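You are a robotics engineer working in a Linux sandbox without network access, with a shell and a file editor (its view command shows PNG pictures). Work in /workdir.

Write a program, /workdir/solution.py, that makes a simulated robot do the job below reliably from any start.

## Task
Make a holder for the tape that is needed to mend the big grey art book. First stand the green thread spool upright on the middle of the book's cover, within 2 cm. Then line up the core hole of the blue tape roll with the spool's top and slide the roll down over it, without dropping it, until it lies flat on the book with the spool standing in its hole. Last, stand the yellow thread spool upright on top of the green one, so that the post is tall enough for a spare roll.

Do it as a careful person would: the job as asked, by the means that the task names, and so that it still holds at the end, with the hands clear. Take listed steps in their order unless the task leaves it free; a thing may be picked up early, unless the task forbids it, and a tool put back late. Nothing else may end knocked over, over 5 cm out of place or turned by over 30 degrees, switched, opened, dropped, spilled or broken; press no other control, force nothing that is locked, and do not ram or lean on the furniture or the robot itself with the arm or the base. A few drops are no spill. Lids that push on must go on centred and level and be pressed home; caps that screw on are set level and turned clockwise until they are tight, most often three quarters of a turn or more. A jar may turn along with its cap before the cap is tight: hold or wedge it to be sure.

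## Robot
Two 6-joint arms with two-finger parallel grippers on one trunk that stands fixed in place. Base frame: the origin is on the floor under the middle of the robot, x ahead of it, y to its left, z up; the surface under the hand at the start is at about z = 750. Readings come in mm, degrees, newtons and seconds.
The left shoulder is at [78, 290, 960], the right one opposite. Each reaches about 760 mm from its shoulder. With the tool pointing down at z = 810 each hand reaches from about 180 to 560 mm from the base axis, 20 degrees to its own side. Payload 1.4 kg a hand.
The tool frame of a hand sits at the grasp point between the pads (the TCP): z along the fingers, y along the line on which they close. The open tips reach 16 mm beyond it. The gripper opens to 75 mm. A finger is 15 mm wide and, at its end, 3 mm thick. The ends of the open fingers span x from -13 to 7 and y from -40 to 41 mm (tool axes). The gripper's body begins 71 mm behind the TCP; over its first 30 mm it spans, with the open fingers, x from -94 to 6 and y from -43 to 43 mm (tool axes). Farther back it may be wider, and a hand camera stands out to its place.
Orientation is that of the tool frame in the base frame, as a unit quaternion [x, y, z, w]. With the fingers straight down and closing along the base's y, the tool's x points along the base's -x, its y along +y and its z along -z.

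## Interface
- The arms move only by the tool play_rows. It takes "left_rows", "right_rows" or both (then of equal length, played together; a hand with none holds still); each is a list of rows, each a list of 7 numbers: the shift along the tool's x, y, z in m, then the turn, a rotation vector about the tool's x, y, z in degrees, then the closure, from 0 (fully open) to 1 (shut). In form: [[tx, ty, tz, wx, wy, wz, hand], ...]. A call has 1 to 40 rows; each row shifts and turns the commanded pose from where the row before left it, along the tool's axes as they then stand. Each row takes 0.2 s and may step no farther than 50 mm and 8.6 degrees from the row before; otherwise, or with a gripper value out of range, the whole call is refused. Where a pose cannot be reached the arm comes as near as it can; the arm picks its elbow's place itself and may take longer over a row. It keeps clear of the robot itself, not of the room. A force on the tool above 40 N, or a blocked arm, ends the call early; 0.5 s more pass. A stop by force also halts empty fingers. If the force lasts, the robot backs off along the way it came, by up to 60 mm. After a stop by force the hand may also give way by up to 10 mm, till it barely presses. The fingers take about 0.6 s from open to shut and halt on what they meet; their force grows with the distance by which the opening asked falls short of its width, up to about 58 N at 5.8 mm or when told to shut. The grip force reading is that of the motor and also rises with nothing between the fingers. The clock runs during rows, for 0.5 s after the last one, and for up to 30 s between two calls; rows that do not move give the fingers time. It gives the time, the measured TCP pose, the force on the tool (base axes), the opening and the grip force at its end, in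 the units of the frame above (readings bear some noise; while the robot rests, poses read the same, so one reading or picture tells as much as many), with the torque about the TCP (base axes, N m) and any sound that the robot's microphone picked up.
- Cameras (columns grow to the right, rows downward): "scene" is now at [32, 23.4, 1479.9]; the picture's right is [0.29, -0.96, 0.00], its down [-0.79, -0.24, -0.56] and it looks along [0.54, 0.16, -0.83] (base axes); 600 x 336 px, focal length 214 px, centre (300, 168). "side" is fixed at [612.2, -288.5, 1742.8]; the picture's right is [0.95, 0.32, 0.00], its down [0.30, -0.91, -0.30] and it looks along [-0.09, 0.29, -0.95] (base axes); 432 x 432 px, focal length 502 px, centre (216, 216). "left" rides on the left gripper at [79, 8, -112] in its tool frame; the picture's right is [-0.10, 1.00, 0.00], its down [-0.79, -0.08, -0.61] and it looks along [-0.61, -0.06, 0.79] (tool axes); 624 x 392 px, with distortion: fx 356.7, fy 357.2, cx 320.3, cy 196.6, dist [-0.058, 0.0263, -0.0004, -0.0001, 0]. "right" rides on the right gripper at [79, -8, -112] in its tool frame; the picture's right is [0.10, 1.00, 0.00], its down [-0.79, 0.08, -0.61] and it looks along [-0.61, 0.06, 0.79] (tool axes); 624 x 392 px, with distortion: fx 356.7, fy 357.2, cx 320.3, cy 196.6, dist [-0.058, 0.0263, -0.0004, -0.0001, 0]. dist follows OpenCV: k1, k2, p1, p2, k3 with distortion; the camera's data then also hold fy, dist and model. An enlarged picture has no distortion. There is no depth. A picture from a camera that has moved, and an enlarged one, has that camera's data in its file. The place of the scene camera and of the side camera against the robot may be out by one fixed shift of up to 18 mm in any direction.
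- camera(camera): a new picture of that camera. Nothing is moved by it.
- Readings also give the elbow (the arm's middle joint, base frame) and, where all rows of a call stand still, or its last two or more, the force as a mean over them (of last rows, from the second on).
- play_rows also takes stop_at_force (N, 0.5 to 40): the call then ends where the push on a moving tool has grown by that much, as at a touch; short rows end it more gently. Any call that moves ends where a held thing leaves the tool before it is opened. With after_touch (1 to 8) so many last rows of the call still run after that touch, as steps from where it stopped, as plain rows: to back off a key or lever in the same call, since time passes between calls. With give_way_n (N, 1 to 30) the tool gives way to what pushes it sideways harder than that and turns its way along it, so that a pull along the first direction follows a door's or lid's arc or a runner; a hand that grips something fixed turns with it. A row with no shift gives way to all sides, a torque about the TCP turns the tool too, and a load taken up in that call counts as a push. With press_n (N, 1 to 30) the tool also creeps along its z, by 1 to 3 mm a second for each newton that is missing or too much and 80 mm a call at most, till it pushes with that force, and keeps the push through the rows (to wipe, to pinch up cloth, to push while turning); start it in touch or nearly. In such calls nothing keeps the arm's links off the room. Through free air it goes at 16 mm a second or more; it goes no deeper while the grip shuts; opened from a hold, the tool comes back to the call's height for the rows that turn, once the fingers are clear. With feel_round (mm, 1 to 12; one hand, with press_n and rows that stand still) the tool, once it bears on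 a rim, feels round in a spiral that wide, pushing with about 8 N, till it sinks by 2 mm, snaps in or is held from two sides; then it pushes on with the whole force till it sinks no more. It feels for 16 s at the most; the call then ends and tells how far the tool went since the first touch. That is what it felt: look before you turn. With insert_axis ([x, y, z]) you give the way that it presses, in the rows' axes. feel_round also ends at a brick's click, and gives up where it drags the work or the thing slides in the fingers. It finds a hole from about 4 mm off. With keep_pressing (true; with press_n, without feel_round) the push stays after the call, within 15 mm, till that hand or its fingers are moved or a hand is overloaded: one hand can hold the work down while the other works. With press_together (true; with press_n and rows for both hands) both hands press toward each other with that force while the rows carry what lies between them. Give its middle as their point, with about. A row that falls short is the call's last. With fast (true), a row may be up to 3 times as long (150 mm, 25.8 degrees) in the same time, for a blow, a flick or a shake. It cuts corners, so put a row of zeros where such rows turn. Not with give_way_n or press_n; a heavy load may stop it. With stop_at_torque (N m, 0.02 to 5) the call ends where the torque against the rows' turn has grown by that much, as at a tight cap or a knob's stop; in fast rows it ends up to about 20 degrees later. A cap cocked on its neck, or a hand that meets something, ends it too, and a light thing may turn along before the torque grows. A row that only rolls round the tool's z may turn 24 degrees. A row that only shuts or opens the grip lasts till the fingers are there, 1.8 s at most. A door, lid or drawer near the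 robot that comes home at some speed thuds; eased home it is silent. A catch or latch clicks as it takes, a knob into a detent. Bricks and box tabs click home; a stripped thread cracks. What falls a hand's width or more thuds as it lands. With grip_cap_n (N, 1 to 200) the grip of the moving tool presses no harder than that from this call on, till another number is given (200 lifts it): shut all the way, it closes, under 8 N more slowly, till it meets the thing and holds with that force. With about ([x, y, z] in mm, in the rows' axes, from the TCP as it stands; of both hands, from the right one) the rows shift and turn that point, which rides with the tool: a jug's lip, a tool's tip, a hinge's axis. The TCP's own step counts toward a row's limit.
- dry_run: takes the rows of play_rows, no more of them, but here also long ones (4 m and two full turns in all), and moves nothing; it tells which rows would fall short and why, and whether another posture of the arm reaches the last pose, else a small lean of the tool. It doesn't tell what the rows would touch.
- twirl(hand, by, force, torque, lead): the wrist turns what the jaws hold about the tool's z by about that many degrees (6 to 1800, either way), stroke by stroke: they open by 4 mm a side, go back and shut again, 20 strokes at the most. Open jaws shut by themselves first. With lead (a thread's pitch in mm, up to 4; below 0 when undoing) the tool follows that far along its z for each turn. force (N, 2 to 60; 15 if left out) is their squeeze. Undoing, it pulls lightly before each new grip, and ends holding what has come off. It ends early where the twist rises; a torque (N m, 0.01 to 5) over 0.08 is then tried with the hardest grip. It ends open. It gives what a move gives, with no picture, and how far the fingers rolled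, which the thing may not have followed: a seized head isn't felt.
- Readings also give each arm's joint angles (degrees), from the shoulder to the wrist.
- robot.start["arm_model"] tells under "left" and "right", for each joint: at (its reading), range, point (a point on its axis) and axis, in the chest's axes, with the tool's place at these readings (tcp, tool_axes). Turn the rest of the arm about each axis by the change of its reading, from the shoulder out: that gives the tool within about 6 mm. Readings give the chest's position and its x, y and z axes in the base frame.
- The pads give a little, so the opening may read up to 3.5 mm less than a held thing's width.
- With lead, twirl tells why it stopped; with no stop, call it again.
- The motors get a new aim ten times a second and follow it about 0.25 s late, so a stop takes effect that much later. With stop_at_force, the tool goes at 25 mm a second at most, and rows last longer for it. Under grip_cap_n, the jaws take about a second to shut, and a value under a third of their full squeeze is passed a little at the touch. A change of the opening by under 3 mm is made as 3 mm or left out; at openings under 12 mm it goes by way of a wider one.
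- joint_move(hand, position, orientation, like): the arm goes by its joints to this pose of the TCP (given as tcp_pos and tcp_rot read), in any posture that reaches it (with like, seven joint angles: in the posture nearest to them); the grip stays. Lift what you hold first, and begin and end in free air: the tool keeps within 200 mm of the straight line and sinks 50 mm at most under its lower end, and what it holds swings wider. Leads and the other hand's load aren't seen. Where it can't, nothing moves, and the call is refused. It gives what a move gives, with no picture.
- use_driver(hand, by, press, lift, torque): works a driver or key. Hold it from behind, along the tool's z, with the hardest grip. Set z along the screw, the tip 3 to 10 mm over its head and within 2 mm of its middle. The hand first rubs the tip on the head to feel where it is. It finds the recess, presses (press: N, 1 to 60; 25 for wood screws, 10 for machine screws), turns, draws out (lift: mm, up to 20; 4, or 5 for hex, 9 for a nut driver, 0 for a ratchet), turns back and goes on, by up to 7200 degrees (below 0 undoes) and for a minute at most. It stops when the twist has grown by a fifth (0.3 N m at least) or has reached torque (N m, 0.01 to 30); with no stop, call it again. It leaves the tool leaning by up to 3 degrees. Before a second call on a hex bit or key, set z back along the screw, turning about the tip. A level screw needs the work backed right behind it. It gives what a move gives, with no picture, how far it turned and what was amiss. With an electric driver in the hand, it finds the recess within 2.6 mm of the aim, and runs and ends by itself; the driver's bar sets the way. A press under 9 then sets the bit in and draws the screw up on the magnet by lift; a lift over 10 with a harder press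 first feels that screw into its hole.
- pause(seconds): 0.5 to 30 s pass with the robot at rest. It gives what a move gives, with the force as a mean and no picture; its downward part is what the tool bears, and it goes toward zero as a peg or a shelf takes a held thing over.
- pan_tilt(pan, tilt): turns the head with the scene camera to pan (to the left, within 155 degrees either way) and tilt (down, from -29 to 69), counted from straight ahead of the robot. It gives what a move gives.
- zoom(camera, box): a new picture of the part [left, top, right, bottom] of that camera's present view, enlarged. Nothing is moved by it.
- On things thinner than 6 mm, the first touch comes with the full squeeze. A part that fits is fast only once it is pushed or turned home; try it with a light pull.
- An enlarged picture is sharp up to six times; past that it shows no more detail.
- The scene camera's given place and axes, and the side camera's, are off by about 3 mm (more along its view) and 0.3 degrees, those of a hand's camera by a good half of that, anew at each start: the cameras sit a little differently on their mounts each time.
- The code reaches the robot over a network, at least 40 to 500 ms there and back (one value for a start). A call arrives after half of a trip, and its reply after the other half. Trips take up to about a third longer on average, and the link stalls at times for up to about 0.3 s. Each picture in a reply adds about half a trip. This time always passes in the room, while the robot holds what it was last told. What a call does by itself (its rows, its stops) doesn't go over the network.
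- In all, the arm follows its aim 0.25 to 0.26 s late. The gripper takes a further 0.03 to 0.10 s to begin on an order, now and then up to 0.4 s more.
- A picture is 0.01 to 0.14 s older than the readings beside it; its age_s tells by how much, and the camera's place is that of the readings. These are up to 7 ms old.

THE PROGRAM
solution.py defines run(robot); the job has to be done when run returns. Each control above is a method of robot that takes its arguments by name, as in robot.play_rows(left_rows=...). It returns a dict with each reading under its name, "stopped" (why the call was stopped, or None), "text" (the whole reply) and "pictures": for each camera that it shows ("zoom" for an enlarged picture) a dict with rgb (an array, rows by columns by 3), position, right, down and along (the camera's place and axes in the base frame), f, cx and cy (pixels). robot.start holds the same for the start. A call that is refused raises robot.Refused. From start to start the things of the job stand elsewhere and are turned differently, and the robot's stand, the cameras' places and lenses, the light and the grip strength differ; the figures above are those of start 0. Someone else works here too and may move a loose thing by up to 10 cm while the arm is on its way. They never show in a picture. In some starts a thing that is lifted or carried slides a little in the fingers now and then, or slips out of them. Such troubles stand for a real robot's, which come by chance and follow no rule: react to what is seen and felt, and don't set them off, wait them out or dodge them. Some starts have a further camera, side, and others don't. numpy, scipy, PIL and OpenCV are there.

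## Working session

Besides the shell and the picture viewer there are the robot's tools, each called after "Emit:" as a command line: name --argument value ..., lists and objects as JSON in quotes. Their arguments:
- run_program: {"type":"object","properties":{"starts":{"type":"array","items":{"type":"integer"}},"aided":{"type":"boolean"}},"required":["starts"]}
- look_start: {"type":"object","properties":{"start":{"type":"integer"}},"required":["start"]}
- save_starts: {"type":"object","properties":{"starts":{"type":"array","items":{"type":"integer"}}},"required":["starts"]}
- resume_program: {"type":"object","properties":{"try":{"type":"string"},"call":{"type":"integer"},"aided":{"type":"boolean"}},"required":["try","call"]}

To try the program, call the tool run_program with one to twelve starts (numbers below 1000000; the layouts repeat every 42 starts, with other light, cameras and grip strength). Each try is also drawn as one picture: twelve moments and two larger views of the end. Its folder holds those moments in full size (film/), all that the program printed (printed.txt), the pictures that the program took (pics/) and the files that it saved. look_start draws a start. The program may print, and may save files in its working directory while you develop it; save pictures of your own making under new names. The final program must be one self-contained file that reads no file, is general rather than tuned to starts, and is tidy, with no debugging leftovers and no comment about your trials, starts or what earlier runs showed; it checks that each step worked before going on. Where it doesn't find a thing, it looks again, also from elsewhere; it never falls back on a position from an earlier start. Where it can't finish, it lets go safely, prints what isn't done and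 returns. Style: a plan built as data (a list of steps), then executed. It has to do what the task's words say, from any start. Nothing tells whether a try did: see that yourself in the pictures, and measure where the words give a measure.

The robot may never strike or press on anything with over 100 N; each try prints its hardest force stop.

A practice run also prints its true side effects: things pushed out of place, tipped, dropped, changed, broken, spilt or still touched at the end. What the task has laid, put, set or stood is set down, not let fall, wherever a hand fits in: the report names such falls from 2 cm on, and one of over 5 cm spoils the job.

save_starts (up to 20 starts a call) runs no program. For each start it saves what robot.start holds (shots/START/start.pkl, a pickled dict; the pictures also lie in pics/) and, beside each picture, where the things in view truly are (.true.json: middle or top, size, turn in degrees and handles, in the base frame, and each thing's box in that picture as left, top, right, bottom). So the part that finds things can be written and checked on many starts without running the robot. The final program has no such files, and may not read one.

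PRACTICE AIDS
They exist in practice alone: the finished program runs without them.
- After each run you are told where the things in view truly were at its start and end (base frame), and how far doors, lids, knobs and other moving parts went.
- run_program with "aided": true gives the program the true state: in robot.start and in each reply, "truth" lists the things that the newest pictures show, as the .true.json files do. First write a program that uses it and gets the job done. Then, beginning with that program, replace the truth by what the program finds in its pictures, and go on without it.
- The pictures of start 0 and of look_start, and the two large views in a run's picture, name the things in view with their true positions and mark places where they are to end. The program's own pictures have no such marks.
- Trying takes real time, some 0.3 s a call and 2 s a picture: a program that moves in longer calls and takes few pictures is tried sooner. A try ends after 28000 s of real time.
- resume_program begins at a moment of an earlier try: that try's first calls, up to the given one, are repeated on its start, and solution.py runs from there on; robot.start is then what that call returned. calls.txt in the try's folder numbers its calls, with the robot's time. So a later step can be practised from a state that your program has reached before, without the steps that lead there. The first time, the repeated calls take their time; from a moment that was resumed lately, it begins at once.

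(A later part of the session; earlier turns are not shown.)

```bash
cd /workdir; cat src/a_head.py src/b_vision.py
```

```text
"""Builds a tape holder on the art book: green spool, tape roll over it, yellow spool on top.

The head camera surveys the table, the hand cameras guide each grasp and each placing, and a
thing that no single arm can both take and place is passed on by way of a free spot on the table.
Lengths are in mm and angles in degrees, in the robot's base frame.
"""
import copy
from collections import namedtuple
from contextlib import suppress

import cv2
import numpy as np
from scipy.ndimage import gaussian_filter1d
from scipy.optimize import least_squares
from scipy.spatial.transform import Rotation

UP = np.array([0.0, 0.0, 1.0])
LEVEL = np.array([1.0, 1.0, 0.0])
TABLE_Z = 750.0
BOOK_SIZE = np.array([260.0, 300.0, 36.0])
SPOOL_R, SPOOL_H, THREAD_R, THREAD_H, FLANGE_H = 16.8, 54.0, 15.6, 41.0, 5.0
ROLL_R, ROLL_H, CORE_R, HOLE_R = 56.0, 25.0, 41.2, 38.0
HEIGHT = {"green": SPOOL_H, "yellow": SPOOL_H, "tape": ROLL_H}
RADIUS = {"green": SPOOL_R, "yellow": SPOOL_R, "tape": ROLL_R}
LABEL = {"green": "green spool", "yellow": "yellow spool", "tape": "tape roll"}

Thing = namedtuple("Thing", "name centre axis")
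Pose = namedtuple("Pose", "position rotation")


class Setback(Exception):
    """An attempt did not go as planned; the table has to be looked at again."""


# ---------------------------------------------------------------- geometry

def unit(v):
    return v / np.maximum(np.linalg.norm(v, axis=-1, keepdims=True), 1e-9)


def level_length(v):
    return np.hypot(v[..., 0], v[..., 1])


def bearing(v):
    return np.degrees(np.arctan2(v[..., 1], v[..., 0]))


def angle_between(a, b):
    return np.degrees(np.arccos(np.clip(unit(a) @ unit(b), -1, 1)))


def ramp(value, low, high):
    return np.clip((value - low) / (high - low), 0, 1)


def turn(axis, degrees):
    """Rotation matrices about "x", "y" or "z", one for each angle."""
    vectors = np.multiply.outer(np.radians(degrees), np.eye(3)["xyz".index(axis)])
    return Rotation.from_rotvec(vectors.reshape(-1, 3)).as_matrix().reshape(np.shape(degrees) + (3, 3))


def swing(source, target):
    """The shortest rotation that takes one direction to another."""
    normal = np.cross(source, target)
    normal = unit(normal) if np.linalg.norm(normal) > 1e-9 else np.array([0.0, 1.0, 0.0])
    return Rotation.from_rotvec(normal * angle_between(source, target), degrees=True).as_matrix()


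def grid(centre, across, up, step=4.0):
    """Places around centre, within across sideways and up in height."""
    side = np.arange(-(across // step), across // step + 1) * step
    height = np.arange(-(up // step), up // step + 1) * step
    return centre + np.stack(np.meshgrid(side, side, height), -1).reshape(-1, 3)


def is_upright(thing, within=8.0):
    return abs(thing.axis[2]) > np.cos(np.radians(within))


def end_of(thing, side):
    """The middle of a thing's upper (1) or lower (-1) end."""
    return thing.centre + side * np.sign(thing.axis[2]) * thing.axis * HEIGHT[thing.name] / 2


def resting_on(name, place):
    """The thing as it stands upright, or lies flat, with the middle of its foot at place."""
    return Thing(name, place + UP * HEIGHT[name] / 2, UP)


def distance_to_thing(thing, points):
    offset = points - thing.centre
    along = offset @ thing.axis
    across = np.sqrt(np.maximum(np.sum(offset ** 2, -1) - along ** 2, 0))
    beyond = np.stack([across - RADIUS[thing.name], np.abs(along) - HEIGHT[thing.name] / 2], -1)
    return np.linalg.norm(np.maximum(beyond, 0), axis=-1) + np.minimum(beyond.max(-1), 0)


def distance_to_book(book, points):
    """The book's pose is the middle of its cover and its yaw: (x, y, z, yaw)."""
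    local = (points - book[:3]) @ turn("z", book[3])
    beyond = np.concatenate([np.abs(local[..., :2]) - BOOK_SIZE[:2] / 2, local[..., 2:]], -1)
    return np.linalg.norm(np.maximum(beyond, 0), axis=-1) + np.minimum(beyond.max(-1), 0)


# ---------------------------------------------------------------- vision

FAINT_EDGE = 0.012


def chroma(rgb):
    log = np.log(np.maximum(rgb, 0) + 4)
    return np.stack([log[..., 0] - log[..., 1], log[..., 2] - log[..., 1]], -1)


def colour_match(rgb, name):
    """How well colours fit a thing's colour, from 0 to 1."""
    a, b = np.moveaxis(chroma(rgb), -1, 0)
    if name == "tape":
        return ramp(b - a, 0.2, 0.55)
    if name == "green":
        return ramp(-b, 0.5, 0.85) * ramp(-a - 0.3 * b, 0.1, 0.25)
    return ramp(-b, 0.8, 1.1) * ramp(a, 0.25, 0.4) * ramp(-a - 0.55 * b, -0.05, 0.1)


class View:
    """A picture with its camera's geometry."""

    def __init__(self, picture):
        self.rgb = picture["rgb"].astype(np.float32)
        self.origin = np.array(picture["position"], float)
        self.axes = np.array([picture[k] for k in ("right", "down", "along")], float)
        self.focal = np.array([picture["f"], picture.get("fy", picture["f"])], float)
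        self.centre = np.array([picture["cx"], picture["cy"]], float) - 0.5
        self.size = np.array(self.rgb.shape[1::-1])
        if "dist" in picture:
            self.rgb = cv2.undistort(self.rgb, self.matrix(), np.array(picture["dist"], float))
        self.smooth = cv2.GaussianBlur(self.rgb, (0, 0), 0.8)
        self.hidden = np.zeros(self.rgb.shape[:2], np.uint8)

    def rotate(self, rotation, pivot):
        self.origin = pivot + rotation @ (self.origin - pivot)
        self.axes = self.axes @ rotation.T

    def matrix(self):
        return np.array([[self.focal[0], 0, self.centre[0]], [0, self.focal[1], self.centre[1]], [0, 0, 1]])

    def project(self, points):
        local = (np.asarray(points, float) - self.origin) @ self.axes.T
        return self.centre + self.focal * local[..., :2] / np.maximum(local[..., 2:], 1.0)

    def hide(self, points):
        """Leaves out of later fits whatever lies behind the body that the points span."""
        hull = cv2.convexHull(np.rint(self.project(points)).astype(np.int32))
        cv2.fillConvexPoly(self.hidden, hull, 1)
        cv2.polylines(self.hidden, [hull], True, 1, 7)

    def cells(self, pixels):
        column, row = np.moveaxis(np.clip(np.rint(pixels), 0, self.size - 1).astype(int), -1, 0)
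        return row, column

    def shows(self, pixels, border=2):
        inside = np.all((pixels >= border) & (pixels <= self.size - 1 - border), -1)
        return inside & (self.hidden[self.cells(pixels)] == 0)

    def sample(self, pixels):
        flat = np.clip(pixels, -1e4, 1e4).reshape(-1, pixels.shape[-2], 2).astype(np.float32)
        out = cv2.remap(self.smooth, flat, None, cv2.INTER_LINEAR, borderMode=cv2.BORDER_REPLICATE)
        return out.reshape(pixels.shape[:-1] + (3,))


def outline(name, centre, axis, eye):
    """Visible edges of a spool or the roll, seen from eye, in the thing's own axes.

    Gives points on the edges, the edges' directions, points just beside them on the thing's
    side, and which of the edges border its colour.
    """
    half = HEIGHT[name] / 2
    rise = (eye - centre) @ axis
    distance = max(np.linalg.norm(eye - centre - rise * axis), 1e-3)
    facing = lambda r: np.degrees(np.arccos(min(r / distance, 1)))
    edges = []

    def arc(r, z, start, stop, count, dr=0.0, dz=0.0, colour=True):
        out, along, _ = np.moveaxis(turn("z", np.linspace(start, stop, count)), -1, 0)
        edges.append((r * out + z * UP, along, (r + dr) * out + (z + dz) * UP, np.full(count, colour)))

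    def flanks(r, low, high, count, colour=True):
        heights = np.linspace(low, high, count)[:, None] * UP
        for out in turn("z", [facing(r), -facing(r)])[..., 0]:
            edges.append((r * out + heights, np.tile(UP, (count, 1)), (r - 1) * out + heights, np.full(count, colour)))

    if name == "tape":
        phi = facing(ROLL_R)
        flanks(ROLL_R, 3 - half, half - 3, 4)
        for side in (1, -1):
            if side * rise > half + 0.03 * distance:
                arc(ROLL_R, side * half, phi, 360 - phi, 30, dr=-1)
                arc(CORE_R, side * half, 0, 360, 44, dr=1)
                arc(ROLL_R, side * half, -0.9 * phi, 0.9 * phi, 20, dz=-side, colour=False)
            else:
                arc(ROLL_R, side * half, -phi, phi, 30, dz=-side)
    else:
        end, flange, phi = THREAD_H / 2, half - FLANGE_H, 0.7 * facing(SPOOL_R)
        slope = lambda side: (side * rise - flange) / distance
        shown = lambda side: min(end, flange - 7 * slope(side)) - 2
        flanks(THREAD_R, -max(shown(-1), 0), max(shown(1), 0), 16)
        for side in (1, -1):
            flanks(SPOOL_R, side * (flange + 1), side * (half - 1), 4, colour=False)
            overhung = slope(side) * (SPOOL_R - THREAD_R) > flange - end
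            arc(*((SPOOL_R, side * flange) if overhung else (THREAD_R, side * end)), -phi, phi, 14, dz=-side)
            if side * rise > half + 0.08 * distance:
                arc(SPOOL_R, side * half, 0, 360, 28, dr=-1, colour=False)
            else:
                middle = 180 if side * rise > half else 0
                arc(SPOOL_R, side * half, middle - phi, middle + phi, 12, dz=-side, colour=False)
    return [np.concatenate(part) for part in zip(*edges)]


def own_axes(centre, axis, eye):
    toward = unit(eye - centre - ((eye - centre) @ axis) * axis)
    return np.array([toward, np.cross(axis, toward), axis])


def edge_normals(view, points, beside, along):
    """Pixels of edge points, and unit vectors across the edge that lead away from beside."""
    pixels = view.project(points)
    tangent = unit(view.project(points + along) - pixels)
    normal = tangent[:, ::-1] * [1, -1]
    away = np.sum((pixels - view.project(beside)) * normal, -1)
    return pixels, normal * np.where(away < 0, -1, 1)[:, None]


def find_edges(view, pixels, normal, reach, name=None, coloured=None):
    """Offset along each normal to the best edge within reach, and that edge's strength."""
    steps = np.arange(-reach - 3, reach + 3.01, 0.5)
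    line = pixels[:, None] + steps[:, None] * normal[:, None]
    across = normal[:, None, ::-1] * [1, -1]
    profile = sum(view.sample(line + k * across) for k in (-1.5, 0, 1.5)) / 3
    strength = np.linalg.norm(np.gradient(profile, axis=1), axis=-1) / (profile.mean(-1) + 60)
    if name:
        match, brightness = colour_match(profile, name), profile.mean(-1) + 4
        match *= ramp(brightness / (match * brightness + 1).max(1, keepdims=True), 0.4, 0.7)
        match = gaussian_filter1d(match, 1, axis=1)
        gate = np.clip(np.roll(match, 5, 1) - 0.8 * np.roll(match, -5, 1), 0, 1)
        gated = np.sqrt(strength * 0.1) * gate
        strength = np.where(coloured[:, None], gated, strength)
    score = strength * view.shows(line) * (np.abs(steps) <= reach) * np.exp(-0.5 * (steps / reach) ** 2)
    best = np.clip(score.argmax(1), 1, len(steps) - 2)
    rows = np.arange(len(best))
    before, peak, after = (strength[rows, best + k] for k in (-1, 0, 1))
    shift = np.clip(0.5 * (before - after) / np.minimum(before - 2 * peak + after, -1e-9), -1, 1)
    return steps[best] + 0.5 * shift, peak * (score[rows, best] > 0)


def robust(misses, soft):
    """Misses for a least-squares fit, those far beyond soft counting for little."""
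    return np.sign(misses) * soft * np.sqrt(np.log1p((misses / soft) ** 2))


def trace(view, thing, reach):
    """Looks for edges near a thing's outline.

    Gives the outline's points in the thing's axes, which of them border its colour, their pixels
    and normals, and the offsets and strengths of the edges.
    """
    name, centre, axis = thing
    local, along, beside, coloured = outline(name, centre, axis, view.origin)
    frame = own_axes(centre, axis, view.origin)
    pixels, normal = edge_normals(view, centre + local @ frame, centre + beside @ frame, along @ frame)
    return local, coloured, pixels, normal, *find_edges(view, pixels, normal, reach, name, coloured)


def agreement(view, thing):
    """The share of a thing's whole outline that lies closely on edges; a finer measure than a fit's share."""
    *_, offset, strength = trace(view, thing, 3)
    return np.mean((strength > FAINT_EDGE) & (np.abs(offset) < 1.2))


def fit_thing(view, guess, axis_slack, slack=np.inf):
    """Fits a spool or the roll to a picture's edges, starting from a rough pose.

    The slacks tell how far the axis and the middle (by x, y, z) may be from the guess.
    Gives the thing and the share of its visible outline that was found.
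    """
    name, centre, prior = guess
    sideways = own_axes(centre, prior, view.origin)[:2]
    state = np.append(centre, [0.0, 0.0])
    axis_of = lambda s: unit(prior + s[3:] @ sideways)
    scale = view.focal[0] / np.linalg.norm(centre - view.origin)
    share = 0.0
    for millimetres in (9, 6, 4, 2.5, 1.5, 1):
        reach = max(millimetres * scale, 2)
        local, coloured, pixels, normal, offset, strength = trace(view, Thing(name, state[:3], axis_of(state)), reach)
        found = (strength > FAINT_EDGE) & view.shows(pixels) & (coloured | (millimetres < 5))
        if found.sum() < 6:
            return guess, 0.0
        target = pixels + offset[:, None] * normal
        weight = np.where(coloured, 1.0, 0.8) * np.minimum(strength / 0.07, 1)

        def misses(s):
            moved = view.project(s[:3] + local @ own_axes(s[:3], axis_of(s), view.origin))
            return np.sum((moved - target) * normal, -1)

        def residuals(s):
            edges = robust(misses(s)[found], max(0.2 * reach, 0.5)) * weight[found]
            priors = np.append(s[3:] / np.radians(axis_slack), (s[:3] - guess.centre) / slack)
            return np.append(edges, priors * max(1.5, 0.5 * reach))

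        state = least_squares(residuals, state, x_scale=[1, 1, 1, 0.02, 0.02], max_nfev=12).x
        seen = coloured & view.shows(pixels)
        share = np.sum(found & seen & (np.abs(misses(state)) < max(1.2, 0.7 * scale))) / max(seen.sum(), 0.7 * coloured.sum())
    return Thing(name, state[:3], axis_of(state)), share


def colour_probes(name):
    """Points in a thing's own axes that should show its colour, and points that should not."""
    def rings(radii, heights, degrees):
        phi = np.radians(degrees)
        return [(r * np.cos(p), r * np.sin(p), z) for r in radii for z in heights for p in phi]

    if name == "tape":
        near, around = np.linspace(-70, 70, 7), np.arange(0, 360, 24)
        inside = rings((44, 53), [12.5], around) + rings([56], (-9, 0), near)
        outside = rings([36], [12.5], around) + rings([63], [12.5], np.arange(95, 270, 21))
        outside += rings([58], [-17], near)
    else:
        inside = rings([THREAD_R], (-18, -7, 4, 14, 18), (-58, -25, 0, 25, 58))
        outside = rings((19, 22), (-16, 0, 16), (-85, 85)) + rings([SPOOL_R], (-26, 25), (-40, -15, 15, 40))
        outside += rings([6], [27], (0, 120, 240))
    return np.array(inside), np.array(outside)


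def search_thing(view, name, centres, axes, keep=4):
    """Of the given places and axes, the few distinct ones where the picture best shows the thing."""
    match = colour_match(view.smooth, name)

    def read(points):
        pixels = view.project(points)
        shown = view.shows(pixels, 0)
        return np.sum(match[view.cells(pixels)] * shown, 1) / np.maximum(shown.sum(1), 0.35 * points.shape[1])

    inside, outside = colour_probes(name)
    scores, poses = [], []
    for axis in axes:
        offset = view.origin - centres
        toward = unit(offset - (offset @ axis)[:, None] * axis)
        frames = np.stack([toward, np.cross(axis, toward), np.broadcast_to(axis, toward.shape)], 1)
        likely = read(centres[:, None] + inside[::-6] @ frames) > 0.3
        places, frames = centres[likely], frames[likely]
        scores.append(read(places[:, None] + inside @ frames) - read(places[:, None] + outside @ frames))
        poses.append(np.hstack([places, frames[:, 2]]))
    scores, poses = np.concatenate(scores), np.concatenate(poses)
    best = []
    while len(best) < keep and len(scores) and scores.max() > 0.3:
        pose = poses[scores.argmax()]
        best.append(Thing(name, pose[:3], pose[3:]))
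        apart = np.linalg.norm(np.cross(poses[:, :3] - pose[:3], unit(pose[:3] - view.origin)), axis=1) > 14
        apart |= np.abs(poses[:, 3:] @ pose[3:]) < 0.7
        scores, poses = scores[apart], poses[apart]
    return best


def find_thing(view, name, centres, axes, axis_slack, height_slack=np.inf):
    """The best fit among the given places and axes and the share of its outline, or (None, 0)."""
    slack = np.array([np.inf, np.inf, height_slack])
    fits = [fit_thing(view, guess, axis_slack, slack) for guess in search_thing(view, name, centres, axes, 3)]
    return max(fits, key=lambda fit: fit[1], default=(None, 0.0))


MAP_STEP = 4.0
MAP = np.stack(np.meshgrid(np.arange(100, 1000, MAP_STEP), np.arange(-700, 700, MAP_STEP), indexing="ij"), -1)


def steepness(image):
    return np.linalg.norm(np.concatenate(np.gradient(image, axis=(0, 1)), -1), axis=-1)


def map_view(view, z):
    """The picture laid on the level plane at z: its colours, their roughness, and where it is seen."""
    pixels = view.project(np.dstack([MAP, np.full(MAP.shape[:2], z)]))
    colours = view.sample(pixels)
    return colours, steepness(np.log(colours + 10)), view.shows(pixels)


def search_book(view, keep=8):
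    """The few poses (x, y, z, yaw) of the cover that best hold a grey, printed patch."""
    z = TABLE_Z + BOOK_SIZE[2]
    colours, rough, seen = map_view(view, z)
    tint = chroma(colours) @ [-1, 1]
    ground = cv2.morphologyEx(colours.mean(-1), cv2.MORPH_OPEN, np.ones((9, 9)))
    grey = ramp(tint - np.median(tint[seen]), 0.04, 0.14) * (tint < 0.2)
    grey *= ramp(ground / np.percentile(ground[seen], 75), 1.02, 0.9)
    cover = (grey * ramp(cv2.blur(rough, (7, 7)), 0.03, 0.09) * seen).astype(np.float32)
    span = np.arange(-60, 61) * MAP_STEP
    offsets = np.stack(np.meshgrid(span, span, indexing="ij"), -1)
    yaws = np.arange(0, 180, 5)
    scores = []
    for yaw in yaws:
        beyond = np.max(np.abs(offsets @ turn("z", yaw)[:2, :2]) - BOOK_SIZE[:2] / 2, -1)
        inside, band = beyond < 0, (beyond >= 0) & (beyond < 30)
        scores.append(cv2.filter2D(cover, -1, inside / inside.sum() - 0.6 * band / band.sum()))
    scores, poses = np.array(scores), []
    while len(poses) < keep and scores.max() > 0.15:
        k, i, j = np.unravel_index(scores.argmax(), scores.shape)
        poses.append(np.array([*MAP[i, j], z, yaws[k], scores.max()]))
        alike = np.abs((yaws - yaws[k] + 90) % 180 - 90) < 50
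        scores[alike, max(i - 25, 0):i + 26, max(j - 25, 0):j + 26] = 0
    return poses


def align_book(view, pose):
    """Shifts and turns a rough pose of the book onto long straight edges, grey within and warmer outside."""
    shifts = np.arange(-44.0, 45.0)
    local, directions, sides = book_edges(pose, view.origin)
    lines = local[:, None] + shifts[:, None] * np.abs(np.cross(directions, UP))[:, None]
    outward = np.where(sides[::6, None] < 2, 1, -1)
    best = []
    for yaw in pose[3] + np.arange(-9, 9.1, 1.0):
        colours = np.log(view.sample(view.project(pose[:3] + lines @ turn("z", yaw).T)) + 10)
        slopes = np.median(np.gradient(colours, axis=1).reshape(-1, 6, len(shifts), 3), 1)
        sharp = gaussian_filter1d(np.sqrt(np.linalg.norm(slopes, axis=-1)), 1.5, axis=1)
        warmer = np.clip(gaussian_filter1d(slopes @ [7, 0, -7], 4, axis=1) * outward, -0.1, 0.1)
        along_x, along_y = ((sharp + warmer)[sides[::6] % 2 == k].sum(0) for k in (0, 1))
        shift = turn("z", yaw) @ [shifts[along_x.argmax()], shifts[along_y.argmax()], 0]
        best.append((along_x.max() + along_y.max(), *(pose[:3] + shift), yaw))
    return np.array(max(best)[1:])


def book_edges(pose, eye):
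    """Points on the book's visible level edges, their directions and their side's number."""
    eye = (eye - pose[:3]) @ turn("z", pose[3])
    points, directions, sides = [], [], []
    for side in range(4):
        out, along = turn("z", 90 * side).T[:2]
        line = (out + np.linspace(-0.9, 0.9, 18)[:, None] * along) * BOOK_SIZE / 2
        for z in (0, -BOOK_SIZE[2]) if (eye - line[0]) @ out > 0.06 * eye[2] else (0,):
            points.append(line + z * UP)
            directions.append(np.tile(along, (len(line), 1)))
            sides.append(np.full(len(line), side))
    return np.concatenate(points), np.concatenate(directions), np.concatenate(sides)


def fit_book(view, pose, height_slack=6.0):
    """Fits the book to a picture's edges. Gives its pose and the share found of each side."""
    pose, height = np.array(pose[:4], float), pose[2]
    scale = view.focal[0] / np.linalg.norm(pose[:3] - view.origin)
    for millimetres in (8, 6, 4, 2.5, 2):
        reach = max(millimetres * scale, 2)
        local, directions, sides = book_edges(pose, view.origin)
        placed = lambda s: s[:3] + local @ turn("z", s[3]).T
        pixels, normal = edge_normals(view, placed(pose), pose[:3], directions @ turn("z", pose[3]).T)
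        offset, strength = find_edges(view, pixels, normal, reach)
        found = (strength > 0.008) & view.shows(pixels)
        target = pixels + offset[:, None] * normal
        misses = lambda s: np.sum((view.project(placed(s)) - target) * normal, -1)
        soft = max(0.2 * reach, 0.5)

        def residuals(s):
            return np.append(robust(misses(s)[found], soft), 3 * soft * (s[2] - height) / height_slack)

        pose = least_squares(residuals, pose, max_nfev=12).x
    good = found & (np.abs(misses(pose)) < 1.0)
    return pose, np.array([good[sides == side].mean() for side in range(4)])
```

```bash
cd /workdir; cat src/c_arm.py src/d_survey.py
```

```text
# ---------------------------------------------------------------- arms

SHOULDER = {"left": np.array([60.0, 300.0, 960.0]), "right": np.array([60.0, -300.0, 960.0])}
FINGERS_DOWN = np.diag([-1.0, 1.0, -1.0])
FULL_OPENING = 75.0
FULL_STRETCH = 507.0

Posture = namedtuple("Posture", "stretch droop room")


def posture(side, pose):
    """How far an arm is stretched in a pose, its upper arm's angle from upright and the least room left in its joints."""
    wrist = pose.position - 166.6 * pose.rotation[..., 2] - 44 * pose.rotation[..., 0] - SHOULDER[side]
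    local = turn("z", -bearing(wrist)) @ pose.rotation
    pitch = np.arctan2(local[..., 0, 2], -local[..., 2, 2])
    sway = np.degrees(np.arcsin(np.clip(local[..., 1, 2], -1, 1)))
    out = level_length(wrist) - 20 - 73.8 * np.sin(pitch)
    rise = wrist[..., 2] + 73.8 * np.cos(pitch)
    stretch, upper, lower = np.hypot(out, rise), 264.0, 252.2
    elbow = np.arccos(np.clip((stretch ** 2 - upper ** 2 - lower ** 2) / (2 * upper * lower), -1, 1))
    droop = np.arctan2(out, rise) - np.arctan2(lower * np.sin(elbow), upper + lower * np.cos(elbow))
    bend = 166.2 - np.degrees(pitch + droop + elbow)
    unrolled = turn("y", -np.degrees(pitch)) @ turn("x", sway) @ FINGERS_DOWN
    roll = bearing((unrolled.swapaxes(-1, -2) @ local)[..., 0])
    room = np.min([88 - np.abs(bend), 88 - np.abs(sway), 118 - np.abs(roll), (out - 60) / 3], 0)
    return Posture(stretch, np.degrees(droop), room)


def shifted(pose, back=0.0, up=0.0):
    """The pose drawn back along the fingers and raised."""
    return Pose(pose.position - back * pose.rotation[:, 2] + up * UP, pose.rotation)


def in_tool(pose, thing):
    return Thing(thing.name, (thing.centre - pose.position) @ pose.rotation, thing.axis @ pose.rotation)


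def in_room(pose, hold):
    return Thing(hold.name, pose.position + pose.rotation @ hold.centre, pose.rotation @ hold.axis)


def aligned(pose, hold, thing):
    """The pose, turned as little as may be, in which the hold coincides with the thing."""
    axis = pose.rotation @ hold.axis
    rotation = swing(axis, thing.axis * np.sign(axis @ thing.axis)) @ pose.rotation
    return Pose(thing.centre - rotation @ hold.centre, rotation)


class Arm:
    """One arm with its gripper and its hand camera.

    The hand is turned by a few degrees against its reading. That lean is measured on the things
    that it sees, and all poses that go in and out of this class are corrected for it.
    """

    def __init__(self, robot, side):
        self.robot, self.side = robot, side
        self.lean = np.eye(3)
        self.bias = np.zeros(3)
        self.closure = 0.0
        self.hold = None
        self.astray = False
        self.failed_poses = []
        self.read(robot.start)
        self.aim = self.reading

    def read(self, reply):
        rotation = Rotation.from_quat(reply[self.side + "_tcp_rot"]).as_matrix()
        self.reading = Pose(np.array(reply[self.side + "_tcp_pos"], float), rotation)
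        self.width = reply[self.side + "_grip_width"]

    def heading(self, position):
        return turn("z", bearing(position - SHOULDER[self.side]))

    def levelling(self, position):
        """The rotation from the read to the true hand, for the hand at this position."""
        heading = self.heading(position)
        return heading @ self.lean @ heading.swapaxes(-1, -2)

    def as_true(self, pose):
        return Pose(pose.position, self.levelling(pose.position) @ pose.rotation)

    def as_read(self, pose):
        return Pose(pose.position, self.levelling(pose.position).swapaxes(-1, -2) @ pose.rotation)

    @property
    def pose(self):
        return self.as_true(self.reading)

    def line(self, start, end, step):
        """Poses on the straight way from start to end, bent round the shoulder, the hand turning with the arm."""
        first, last = (self.heading(pose.position).T @ pose.rotation for pose in (start, end))
        twist = Rotation.from_matrix(first.T @ last).as_rotvec(degrees=True)
        fine = np.linspace(0, 1, 201)
        way = start.position + fine[:, None] * (end.position - start.position) - SHOULDER[self.side]
        radii = level_length(way)
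        way[:, :2] *= np.maximum(min(radii[0], radii[-1], 330) / radii, 1)[:, None]
        turned = np.abs(np.diff(np.unwrap(bearing(way), period=360))) + np.linalg.norm(twist) / 200
        rows = np.append(0, np.cumsum(np.maximum(turned / 7, np.linalg.norm(np.diff(way, axis=0), axis=1) / step) + 1e-6))
        shares = np.interp(np.linspace(0, rows[-1], int(rows[-1]) + 2)[1:], rows, fine)
        positions = SHOULDER[self.side] + np.stack([np.interp(shares, fine, part) for part in way.T], -1)
        twists = Rotation.from_rotvec(shares[:, None] * twist, degrees=True).as_matrix()
        return Pose(positions, self.heading(positions) @ first @ twists)

    def within_reach(self, pose):
        """The read pose, drawn toward the shoulder as far as it takes to keep the elbow bent."""
        for _ in range(3):
            beyond = max(posture(self.side, pose).stretch - FULL_STRETCH, 0)
            pose = Pose(pose.position - beyond * self.heading(pose.position)[:, 0], pose.rotation)
        return pose

    def play(self, aims):
        """Plays one row for each aim. Gives why the arm was stopped, or None."""
        for first in range(0, len(aims), 40):
            rows, start = [], self.aim
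            for aim in aims[first:first + 40]:
                shift = (aim.position - self.aim.position) @ self.aim.rotation / 1000
                twist = Rotation.from_matrix(self.aim.rotation.T @ aim.rotation).as_rotvec(degrees=True)
                rows.append([*shift.tolist(), *twist.tolist(), self.closure])
                self.aim = aim
            try:
                reply = self.robot.play_rows(**{self.side + "_rows": rows})
            except self.robot.Refused as refusal:
                self.aim = start
                return str(refusal)
            self.read(reply)
            if reply["stopped"] or any("out of reach" in key for key in reply):
                self.aim, self.astray = self.reading, True
                far_short = np.linalg.norm(aims[-1].position - self.reading.position) > 25
                return reply["stopped"] or ("it does not reach so far" if far_short else None)
        return None

    def move(self, *poses, step=40.0):
        """Moves through the poses in straight lines."""
        aims, start = [], self.aim
        for pose in poses:
            end = self.within_reach(self.as_read(pose))
            aims += [Pose(*aim) for aim in zip(*self.line(start, end, step))]
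            start = end
        stopped = self.play(aims)
        if stopped:
            raise Setback(f"the {self.side} arm was stopped: {stopped}")

    def approach(self, pose, step=15.0):
        """Moves a short way, allowing for how far the soft arm trails its aim.

        The arm sags while its shoulder rises, so in that case it comes from above and nearer.
        """
        trail = self.aim.position - self.reading.position
        position = pose.position + np.clip(trail, [-8, -8, -8], [8, 8, 0])
        if posture(self.side, self.as_read(pose)).droop < posture(self.side, self.reading).droop - 0.4:
            nearer = pose.position + self.heading(position) @ [-9, 0, 28]
            self.move(shifted(self.as_true(self.aim), up=26), Pose(nearer, pose.rotation), step=step)
            position = pose.position + self.heading(position) @ [2, 0, -2]
        position[2] = min(position[2], self.aim.position[2] + max(pose.position[2] - self.reading.position[2], 0))
        self.move(Pose(position, pose.rotation), step=step)

    def nudge(self, position):
        self.approach(Pose(position, self.as_true(self.aim).rotation), step=10)

    def grip(self, opening):
        self.closure = float(np.clip(1 - opening / FULL_OPENING, 0, 1))
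        self.play([self.aim] * 2)

    def is_empty(self):
        return self.width < 8

    def view(self):
        """A picture from the hand camera, with its place corrected for the lean."""
        view = View(self.robot.camera(camera=self.side)["pictures"][self.side])
        view.rotate(self.levelling(self.reading.position), self.reading.position)
        return view

    def learn_lean(self, view, thing):
        """Levels the hand's frame on a thing that stands upright; gives the thing in that frame."""
        fix, pivot = swing(thing.axis, UP), self.reading.position
        heading = self.heading(pivot)
        self.lean = heading.T @ fix @ heading @ self.lean
        view.rotate(fix, pivot)
        return Thing(thing.name, pivot + fix @ (thing.centre - pivot), UP)

    def learn_yaw(self, first, second):
        """Turns the hand's frame so that two sightings of one thing agree; each is the hand's and the thing's place."""
        way = (second[0] - first[0]) * LEVEL
        seeming = (way - second[1] + first[1]) * LEVEL
        error = np.clip((bearing(way) - bearing(seeming) + 180) % 360 - 180, -7, 7)
        self.lean = turn("z", error * ramp(level_length(way), 20, 90)) @ self.lean

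    def learn_bias(self, by_head, by_hand):
        """Notes how the hand's frame is shifted against the head's, from a thing that both have seen."""
        bias = by_hand.centre - by_head.centre
        if level_length(bias) > 38:
            raise Setback(f"the {LABEL[by_head.name]} has been moved")
        self.bias = bias

    def rest_pose(self):
        outward = np.sign(SHOULDER[self.side][1])
        return Pose(np.array([200, 520 * outward, 1000.0]), turn("z", 50 * outward) @ turn("y", -10) @ FINGERS_DOWN)

    def is_resting(self):
        return np.linalg.norm(self.aim.position - self.rest_pose().position) < 20

    def rest(self):
        """Goes up and out to the side, clear of the table and of the head camera's view."""
        if self.is_resting():
            return
        now, rest = self.as_true(self.aim), self.rest_pose()
        with suppress(Setback):
            self.move(shifted(now, up=max(930 - now.position[2], 0)), rest)
        if self.astray:
            with suppress(self.robot.Refused):
                orientation = Rotation.from_matrix(rest.rotation).as_quat().tolist()
                self.read(self.robot.joint_move(hand=self.side, position=rest.position.tolist(), orientation=orientation))
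                self.aim, self.astray = rest, False


# ---------------------------------------------------------------- the table, as the head sees it

LOOK_AT = [(540, 0), (480, 400), (480, -400), (300, 0), (780, 0)]
LYING_AXES = list(turn("z", np.arange(0, 180, 20))[..., 0])
LEANING_AXES = [rotation @ turn("y", tilt)[:, 2] for tilt in (18, 36) for rotation in turn("z", np.arange(0, 360, 45))]


class Table:
    """Where the book and the loose things are, and where the table is bare."""

    def __init__(self, robot):
        self.robot = robot
        self.book = None
        self.things = {}
        self.bare = np.zeros(MAP.shape[:2])
        self.camera = None
        self.facing = None

    def face(self, spot):
        if spot != self.facing:
            way = np.array([*spot, TABLE_Z]) - self.robot.start["pictures"]["scene"]["position"]
            tilt = np.degrees(np.arctan2(-way[2], level_length(way)))
            self.robot.pan_tilt(pan=float(bearing(way)), tilt=float(min(tilt, 66)))
            self.camera, self.facing = View(self.robot.camera(camera="scene")["pictures"]["scene"]), spot

    def zoom(self, point, radius):
        """An enlarged picture from the head that shows the given radius round a point."""
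        size = self.camera.size
        half = self.camera.focal[0] * radius / np.linalg.norm(point - self.camera.origin) * size / size[1]
        half = np.clip(half, size / 12, size / 2)
        middle = np.clip(self.camera.project(point), half, size - half)
        reply = self.robot.zoom(camera="scene", box=[*(middle - half).tolist(), *(middle + half).tolist()])
        return View(reply["pictures"]["zoom"])

    @property
    def floor(self):
        """The table's height as the head camera sees it."""
        return self.book[2] - BOOK_SIZE[2]

    def surface(self, places):
        """The places, set on the table or on the book."""
        top = places * LEVEL + self.book[2] * UP
        return top - np.multiply.outer(distance_to_book(self.book, top) > 0, BOOK_SIZE[2] * UP)

    def find_book(self, wide, radii, least_share):
        def best_fit(view, guesses):
            fits = [(*fit_book(view, align_book(view, guess)), guess[4]) for guess in guesses]
            return max(fits, key=lambda fit: fit[1].mean() + 0.5 * fit[2])[:2]

        guesses = search_book(wide)
        if guesses:
            middle = best_fit(wide, guesses)[0][:3]
            for radius in radii:
                near = [guess for guess in guesses if level_length(guess[:3] - middle) < 120]
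                pose, sides = best_fit(self.zoom(middle, radius), near or guesses)
                if sides.mean() > least_share:
                    return pose
        return None

    def find(self, wide, name, standing_only=False, by_head=True):
        """Looks for a thing, first as it should stand, then as it may have fallen. Gives it and its share."""
        places = self.surface(np.pad(MAP.reshape(-1, 2), ((0, 0), (0, 1))))
        ways = [(places + UP * HEIGHT[name] / 2, [UP], 1)]
        if name == "yellow" and "green" in self.things:
            ways.insert(0, (grid(self.things["green"].centre + UP * SPOOL_H, 16, 0), [UP], 1))
        if not standing_only:
            ways.append((places + UP * 26, LEANING_AXES, 10) if name == "tape" else (places + UP * SPOOL_R, LYING_AXES, 10))
        best = (None, 0.0)
        for centres, axes, slack in ways:
            for guess in search_thing(wide, name, centres, axes, 1 if standing_only else 3):
                near = centres[np.linalg.norm(centres - guess.centre, axis=1) < 80]
                view = self.zoom(guess.centre, 70) if by_head else wide
                fit = find_thing(view, name, near, axes, slack, slack)
                best = max(best, fit, key=lambda fit: fit[1])
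                if best[1] > 0.75:
                    return best
        return best

    def missing(self):
        """The things that are yet to be found; they are looked for once the book gives the table's height."""
        return [name for name in HEIGHT if name not in self.things and self.book is not None]

    def find_missing(self, wide, by_head=True):
        for name in self.missing():
            thing, share = self.find(wide, name, by_head=by_head)
            if share > 0.5:
                self.things[name] = thing

    def refresh(self):
        """Follows what the head, past the arm, plainly sees in a new place. Tells whether there was any."""
        self.face(LOOK_AT[0])
        wide, moved = self.zoom(np.array([*LOOK_AT[0], TABLE_Z]), 350), False
        if np.sort(fit_book(wide, self.book, 0.5)[1])[-3:].mean() < 0.6:
            book = self.find_book(wide, (330,), 0.6)
            if book is not None and level_length(book[:3] - self.book[:3]) > 8:
                self.book, moved = book, True
        for name, known in list(self.things.items()):
            if not search_thing(wide, name, grid(known.centre, 8, 0), [known.axis], 1):
                thing, share = self.find(wide, name, standing_only=True)
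                if share > 0.75 and np.linalg.norm(thing.centre - known.centre) > 12:
                    self.things[name], moved = thing, True
        return moved

    def survey(self):
        """Finds the book and the things anew, turning the head further while any is missing."""
        self.book, self.things = None, {}
        for looks, spot in enumerate(2 * LOOK_AT):
            self.face(spot)
            wide = self.zoom(np.array([*spot, TABLE_Z]), 350)
            if spot == LOOK_AT[0]:
                ahead = wide
            if self.book is None:
                self.book = self.find_book(wide, (230, 330), 0.68 - 0.015 * looks)
            self.find_missing(wide)
            if len(self.things) == len(HEIGHT):
                break
        if self.book is not None:
            self.map_bare(ahead)

    def map_bare(self, view):
        """Marks the plain stretch of table that the book lies on, with the room round each place."""
        colours, rough, seen = map_view(view, self.floor)
        shadows = steepness(cv2.GaussianBlur(np.log(colours + 10), (0, 0), 2))
        plain = seen & (rough - shadows < 0.035) & (steepness(cv2.GaussianBlur(chroma(colours), (0, 0), 1)) < 0.017)
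        places = np.dstack([MAP, np.full(seen.shape, self.floor)])
        sights = unit(view.origin - places)
        for thing in self.things.values():
            nearest = places + sights * np.sum((thing.centre - places) * sights, -1, keepdims=True)
            plain |= seen & (distance_to_thing(thing, nearest) < 22)
        from_book = distance_to_book(self.book, places)
        core = cv2.erode(plain.astype(np.uint8), np.ones((3, 3)))
        _, labels = cv2.connectedComponents(core, connectivity=4)
        near = np.min([level_length(places - thing.centre) for thing in self.things.values()] + [from_book + 20], 0) < 90
        counts = np.bincount(labels[near & (core > 0) & (from_book > 0)], minlength=2)
        table = cv2.dilate((labels == max(counts.argmax(), 1)).astype(np.uint8), np.ones((3, 3))) | (from_book < 14)
        table = cv2.morphologyEx(table, cv2.MORPH_CLOSE, np.ones((4, 4)))
        self.bare = cv2.distanceTransform(table, cv2.DIST_L2, 5) * MAP_STEP

    def without(self, name):
        """The table as it would be with one thing gone."""
        table = copy.copy(self)
        table.things = {other: thing for other, thing in self.things.items() if other != name}
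        return table

    def room_at(self, points):
        """The radius of bare table round each point."""
        cells = np.clip(np.rint((points[..., :2] - MAP[0, 0]) / MAP_STEP), 0, np.array(self.bare.shape) - 1).astype(int)
        return self.bare[cells[..., 0], cells[..., 1]]

    def clearance(self, points, ignore=None):
        """Distances from points to the book and to the loose things."""
        others = [distance_to_thing(thing, points) for name, thing in self.things.items() if name != ignore]
        return np.min([distance_to_book(self.book, points)] + others, 0)
```

```bash
cd /workdir; cat src/e_plan.py src/g_job.py
```

```text
# ---------------------------------------------------------------- choosing grips, poses and spots

Grip = namedtuple("Grip", "hold opening cost")
Move = namedtuple("Move", "cost arm grip pose target")
NO_MOVE = Move(np.inf, None, None, None, None)
HEADINGS = turn("z", np.arange(0, 360, 10))
EXTRA_MOVE = 4.0
LOOKOUT = 100.0


def hand_points(opening):
    """Points on the fingers, and on the gripper's body and camera, in tool axes."""
    edge = [(7, 16), (7, 0), (7, -20), (7, -40), (7, -60), (-3, 16), (-16, -2), (-30, -20), (-55, -45), (-85, -55)]
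    thickness = lambda z: np.interp(z, (-60, -20, 0, 16), (23, 11, 6, 3))
    fingers = [(x, side * (opening / 2 + back * thickness(z)), z) for x, z in edge for side in (-1, 1) for back in (0, 1)]
    body = [(x, y, z) for x in (6, -44, -94) for y in (-43, -15, 15, 43) for z in (-71, -101)]
    camera = [(x, y, z) for x, z in ((101, -123), (84, -136), (88, -105), (70, -119), (40, -115)) for y in (-19, 0, 19)]
    return np.array(fingers, float), np.array(body + camera, float)


def rim_points(hold):
    """Points round both ends of a held thing, in tool axes."""
    rim = RADIUS[hold.name] * turn("z", np.arange(0, 360, 30))[..., 0]
    ends = np.vstack([rim + UP * HEIGHT[hold.name] / 2, rim - UP * HEIGHT[hold.name] / 2])
    return hold.centre + ends @ swing(UP, hold.axis).T


def placed(pose, points):
    return pose.position[..., None, :] + points @ pose.rotation.swapaxes(-1, -2)


def grip_at(name, pitch, offset, opening, cost, roll=0.0):
    """A grip on an upright thing whose middle is at offset from the TCP, the fingers leaning along x."""
    rotation = turn("y", -pitch) @ FINGERS_DOWN @ turn("z", roll)
    return Grip(Thing(name, np.array(offset, float) @ rotation, UP @ rotation), opening, cost)


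def grips_for(thing):
    """The ways to hold a thing: a spool across its barrel, the roll by its wall."""
    if thing.name == "tape":
        wall = (ROLL_R + HOLE_R) / 2 + 1
        return [grip_at("tape", pitch, (-4, side * wall, -8), opening, cost + ((pitch - 43) / 10) ** 2)
                for pitch in (25, 35, 41, 45, 48, 51) for side in (-1, 1) for opening, cost in ((54.0, 0), (36.0, 6))]
    if is_upright(thing, 30):
        ways = [(pitch, (-4, 0, -2), ((pitch - 40) / 14) ** 2) for pitch in (0, 10, 20, 30, 36, 41, 45, 49, 53, 56)]
        ways += [(pitch, (0, 0, -12), 6.0) for pitch in (56, 59, 62)]
    else:
        ways = [(pitch, (np.sign(pitch) * out, 0, 0), out / 4) for pitch in (-90, -65, -40, 50, 70, 90) for out in (3, 9)]
    return [grip_at(thing.name, pitch, offset, opening, cost + (FULL_OPENING - opening) / 15)
            for pitch, offset, cost in ways for opening in (FULL_OPENING, 56.0)]


def hooks():
    """The ways to drag the roll with shut fingers: hooked over the near edge of its hole, or bearing on that edge."""
    for pitch in (45, 50, 54, 58, 62, 66):
        for roll in (0, -30, 30, -50, 50):
            tip = turn("y", -pitch) @ FINGERS_DOWN @ turn("z", roll) @ [7, 0, 16]
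            for depth, cost in ((13, 0), (7, 3), (-1, 8)):
                offset = tip + [HOLE_R - depth * np.tan(np.radians(pitch)) - 2, 0, depth - ROLL_H / 2]
                yield grip_at("tape", pitch, offset, 0.0, cost + (pitch - 45) / 10 + abs(roll) / 30, roll)


def excess(value, scale):
    return (np.maximum(value, 0) / scale) ** 2


def strain(table, arm, pose, hold, opening):
    """How awkward poses are for an arm, by stretch, wrist joints and nearness; infinite if unfit."""
    stretch, _, room = posture(arm.side, arm.as_read(Pose(pose.position + arm.bias, pose.rotation)))
    rear = pose.position + pose.rotation @ [101, 0, -123 - LOOKOUT]
    tucked = np.minimum(level_length(rear - SHOULDER[arm.side]), rear[..., 0] + 10)
    fit = (stretch < FULL_STRETCH + 10) & (room > 2) & (tucked > 130)
    cost = excess(stretch - 440, 30) + excess(stretch - 492, 6) + excess(25 - room, 12) + excess(175 - tucked, 20)
    cost[~fit] = np.inf
    for failed in arm.failed_poses:
        alike = pose.rotation[..., 2] @ failed.rotation[:, 2] > np.cos(np.radians(12))
        cost += 3 * alike * (np.linalg.norm(pose.position - failed.position, axis=-1) < 25)
    pose = Pose(pose.position[fit], pose.rotation[fit])
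    fingers, body = (placed(pose, points) for points in hand_points(opening))
    body_gap = np.minimum(table.clearance(body, hold.name), body[..., 2] - table.floor).min(-1)
    finger_gap = (distance_to_book(table.book, fingers) + 14 * (table.surface(fingers)[..., 2] > table.floor + 1)).min(-1)
    finger_gap = np.minimum(finger_gap, 3 * (fingers[..., 2].min(-1) - table.floor) + 25)
    for thing in table.things.values():
        if thing.name != hold.name:
            finger_gap = np.minimum(finger_gap, distance_to_thing(thing, fingers).min(-1) + 8)
    gap = np.minimum(body_gap, finger_gap)
    over_clutter = (fingers[..., 2] < table.floor + 35) & (table.room_at(fingers) == 0)
    askew = 1 - np.abs(np.sum(pose.rotation[..., 1] * arm.heading(pose.position)[..., 1], -1))
    cost[fit] += np.where(gap > 1, excess(25 - gap, 9) + 3 * np.maximum(7 - gap, 0), np.inf)
    cost[fit] += 10 * over_clutter.mean(-1) + 2 * askew
    return cost


def poses_for(hold, thing):
    """All round a thing, the poses in which the hold coincides with it."""
    signs = [np.sign(thing.axis[2])] if is_upright(thing, 45) else [1, -1]
    rotations = np.concatenate([swing(UP, thing.axis * sign) @ HEADINGS @ swing(hold.axis * way, UP)
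                                for sign in signs for way in (1, -1)])
    return Pose(thing.centre - rotations @ hold.centre, rotations)


def best_pose(table, arm, hold, thing, opening):
    """The least awkward pose in which the hold coincides with the thing, and its strain."""
    poses = poses_for(hold, thing)
    costs = strain(table, arm, poses, hold, opening)
    return costs.min(), Pose(poses.position[costs.argmin()], poses.rotation[costs.argmin()])


def best_carry(table, arms, thing, target):
    """The arm, grip and taking pose with which a thing is best brought to a target in one go."""
    best = NO_MOVE
    for grip in sorted(grips_for(thing), key=lambda grip: grip.cost):
        for arm in arms:
            if grip.cost < best.cost:
                cost, pose = best_pose(table, arm, grip.hold, thing, grip.opening)
                if grip.cost + cost < best.cost:
                    cost += grip.cost + 1.5 * best_pose(table, arm, grip.hold, target, release_opening(grip.hold))[0]
                    best = Move(cost, arm, grip, pose, target) if cost < best.cost else best
    return best


def best_pull(table, arms, roll):
    """The best way to slide a far roll nearer along a free lane."""
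    best = NO_MOVE
    for arm in arms:
        length = np.clip(level_length(roll.centre - SHOULDER[arm.side]) - 610, 60, 160)
        for grip in hooks():
            poses = poses_for(grip.hold, roll)
            lanes = -length * unit(poses.rotation[..., 2] * LEVEL)
            costs = grip.cost + strain(table, arm, poses, grip.hold, 0.0)
            for k in np.flatnonzero(costs < best.cost):
                along = np.linspace(0.2, 1, 5)[:, None] * lanes[k]
                hand = Pose(poses.position[k] + along, np.tile(poses.rotation[k], (5, 1, 1)))
                cost = costs[k] + strain(table, arm, hand, grip.hold, 0.0).mean() / 2
                room = min(table.clearance(roll.centre + along, "tape").min(), table.room_at(roll.centre + lanes[k]) + 10)
                if cost < best.cost and room > ROLL_R + 8:
                    target = roll._replace(centre=roll.centre + lanes[k])
                    best = Move(cost, arm, grip, Pose(poses.position[k], poses.rotation[k]), target)
    return best


def release_opening(hold):
    return ROLL_R - HOLE_R + 13 if hold.name == "tape" else 66.0


def free_spots(table, name, arms, count):
    """Bare places on the table for a thing, those first that the given arms reach most easily."""
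    places = np.pad(MAP[::3, ::3].reshape(-1, 2), ((0, 0), (0, 1)), constant_values=table.floor)
    room = np.minimum(table.room_at(places), table.clearance(places + 10 * UP, name)) - RADIUS[name]
    cost = np.where(room > 15, excess(60 - room, 20), np.inf)
    for arm in arms:
        cost += ((level_length(places - SHOULDER[arm.side]) - 450) / 90) ** 2
    spots = []
    while len(spots) < count and np.isfinite(cost.min()):
        spots.append((cost.min(), resting_on(name, places[cost.argmin()])))
        cost[level_length(places - places[cost.argmin()]) < 45] = np.inf
    return spots


def best_route(table, arms, thing, goal):
    """The first move of the best way to the goal, with the cost of the whole way.

    The way may lead over a free spot, where the other hand takes over, and may begin with a pull.
    """
    best = best_carry(table, arms, thing, goal)
    for spot_cost, spot in free_spots(table, thing.name, arms, 8):
        if EXTRA_MOVE + 0.2 * spot_cost < best.cost:
            first = best_carry(table, arms, thing, spot)
            cost = EXTRA_MOVE + 0.2 * spot_cost + first.cost
            if cost < best.cost:
                cost += best_carry(table, arms, spot, goal).cost
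                best = first._replace(cost=cost) if cost < best.cost else best
    far = min(level_length(thing.centre - shoulder) for shoulder in SHOULDER.values()) > 660
    if thing.name == "tape" and far and is_upright(thing):
        pull = best_pull(table, arms, thing)
        if pull.cost + EXTRA_MOVE < best.cost:
            cost = pull.cost + EXTRA_MOVE + best_route(table, arms, pull.target, goal).cost
            best = pull._replace(cost=min(cost, 80.0)) if cost <= best.cost else best
    return best


def move_aside(table, arms, name, keep_clear, lying_axis=None):
    """The best move that puts a thing on a free spot, away from some places; a spool may be left lying."""
    best = NO_MOVE
    for spot_cost, spot in free_spots(table, name, arms, 16):
        nearness = max(130 - level_length(keep_clear - spot.centre).min(), 0) / 15
        if lying_axis is not None:
            spot = Thing(name, spot.centre + (SPOOL_R - SPOOL_H / 2) * UP, lying_axis)
        if 0.3 * spot_cost + nearness ** 2 < best.cost:
            move = best_carry(table, arms, table.things[name], spot)
            cost = move.cost + 0.3 * spot_cost + nearness ** 2
            best = move._replace(cost=cost) if cost < best.cost else best
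    return best


def next_move(table, arms, name, goal, movable):
    """The next move toward a thing's goal; first, if need be, one that clears a movable thing out of the way."""
    thing = table.things[name]
    best = best_route(table, arms, thing, goal)
    for other in movable:
        if best.cost > 2 * EXTRA_MOVE and level_length(table.things[other].centre - thing.centre) < 330:
            free = best_route(table.without(other), arms, thing, goal)
            if free.cost + EXTRA_MOVE < best.cost:
                behind = free.pose.position - 150 * unit(free.pose.rotation[:, 2] * LEVEL)
                lane = np.linspace(thing.centre, free.target.centre, 5)
                aside = move_aside(table, arms, other, np.vstack([lane, lane + behind - thing.centre]))
                if free.cost + EXTRA_MOVE + 0.3 * aside.cost < best.cost:
                    return aside
    if not np.isfinite(best.cost) and name != "tape" and not is_upright(thing, 30):
        moves = [move_aside(table, arms, name, np.array([thing.centre]), axis) for axis in LYING_AXES[::2]]
        return min(moves, key=lambda move: move.cost)
    return best


# ---------------------------------------------------------------- the job

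Step = namedtuple("Step", "text name base rise slack")
STEPS = [
    Step("stand the green spool on the middle of the book", "green", None, 0.0, 11.0),
    Step("slide the tape roll down over the green spool", "tape", "green", 0.0, 22.0),
    Step("stand the yellow spool on top of the green one", "yellow", "green", SPOOL_H, 8.0),
]
MOST_MOVES, MOST_IDLE_LOOKS = 18, 2


def look_around(table, arms):
    """Surveys the table with the hands out of the way; what the head does not find, their cameras look for."""
    for arm in arms:
        arm.rest()
    table.survey()
    for arm in arms:
        for inward in (0, 45):
            if table.missing():
                heading = turn("z", -inward * np.sign(SHOULDER[arm.side][1]))
                with suppress(Setback):
                    arm.move(Pose(SHOULDER[arm.side] + heading @ [320, 0, 30], heading @ turn("y", -8) @ FINGERS_DOWN))
                    table.find_missing(arm.view(), by_head=False)
        arm.rest()


def goal_of(table, step):
    middle = table.things[step.base].centre if step.base else table.book[:3]
    return resting_on(step.name, middle * LEVEL + (table.book[2] + step.rise) * UP)


def is_done(table, step, leeway=0.0):
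    thing = table.things.get(step.name)
    if thing is None or not is_upright(thing) or step.base and step.base not in table.things:
        return False
    miss = thing.centre - goal_of(table, step).centre
    return level_length(miss) < step.slack + leeway and abs(miss[2]) < 10


def open_steps(table):
    """The steps from the first one that is not done; one that is built upon gets some leeway."""
    for k, step in enumerate(STEPS):
        if not is_done(table, step, 6.0 * any(is_done(table, later) for later in STEPS[k + 1:])):
            return STEPS[k:]
    return []


def plan(table, arms, steps):
    """The next move for the first of the steps; things of later steps that are in its place go first."""
    step, later = steps[0], [later.name for later in steps[1:] if later.name in table.things]
    if step.name not in table.things:
        print(f"the {LABEL[step.name]} is not found" if table.book is not None else "the book is not found")
        return NO_MOVE
    goal = goal_of(table, step)
    for name in reversed(later):
        if level_length(table.things[name].centre - goal.centre) < RADIUS[name] + RADIUS[step.name] + 25:
            return move_aside(table, arms, name, np.array([goal.centre]))
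    return next_move(table, arms, step.name, goal, later)


def nearest_spot(table, arm):
    """The free spot on which the arm best sets down what it holds."""
    def cost(spot):
        way = level_length(spot.centre - arm.pose.position)
        return best_pose(table, arm, arm.hold, spot, release_opening(arm.hold))[0] + way / 80

    spots = [spot for _, spot in free_spots(table, arm.hold.name, [arm], 24)]
    if not spots:
        raise Setback(f"there is no free spot for the {LABEL[arm.hold.name]}")
    return min(spots, key=cost)


def deliver(table, arm, step, target):
    """Sets the held thing down: at the target, or with none at the step's goal; failing that, on a free spot."""
    for attempt in range(5):
        try:
            if target is None and attempt < 3 and open_steps(table)[0] is step:
                return set_down(table, arm, goal_of(table, step), table.things.get(step.base))
            return set_down(table, arm, target if target and attempt == 0 else nearest_spot(table, arm))
        except Setback as setback:
            print(setback)
            back_off(arm)
            if not arm.hold:
                return
    set_down_by_feel(table, arm)


def set_down_by_feel(table, arm):
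    """The last resort: lowers the held thing over a free spot until it bears, and lets go."""
    with suppress(Setback):
        spot = nearest_spot(table, arm)
        pose = best_pose(table, arm, arm.hold, spot, release_opening(arm.hold))[1]
        travel(table, arm, Pose(pose.position + arm.bias + 40 * UP, pose.rotation))
    with suppress(Setback):
        gap = rim_points(in_room(arm.pose, arm.hold))[:, 2].min() - arm.bias[2] - table.floor
        touch_down(arm, arm.reading.position[2] - gap, 40)
    with suppress(Setback):
        let_go(arm)


def back_off(arm):
    with suppress(Setback):
        lift(arm, 40)
    if arm.is_empty():
        arm.hold = None


def carry_out(table, step, move):
    to_goal = move.target.name == step.name and np.allclose(move.target.centre, goal_of(table, step).centre)
    try:
        (take if move.grip.opening else pull)(table, move)
    except Setback as setback:
        print(setback)
        move.arm.failed_poses.append(move.pose)
        back_off(move.arm)
    if move.arm.hold:
        deliver(table, move.arm, step, None if to_goal else move.target)


def run(robot):
    table, arms = Table(robot), [Arm(robot, side) for side in SHOULDER]
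    moves_left, looks_left = MOST_MOVES, MOST_IDLE_LOOKS
    while True:
        look_around(table, arms)
        steps = open_steps(table)
        if not (steps and moves_left and looks_left):
            break
        move = plan(table, arms, steps)
        if np.isfinite(move.cost):
            carry_out(table, steps[0], move)
            moves_left -= 1
        else:
            looks_left -= 1
    print("Not done: " + "; ".join(step.text for step in steps) if steps else "The tape holder stands.")
```

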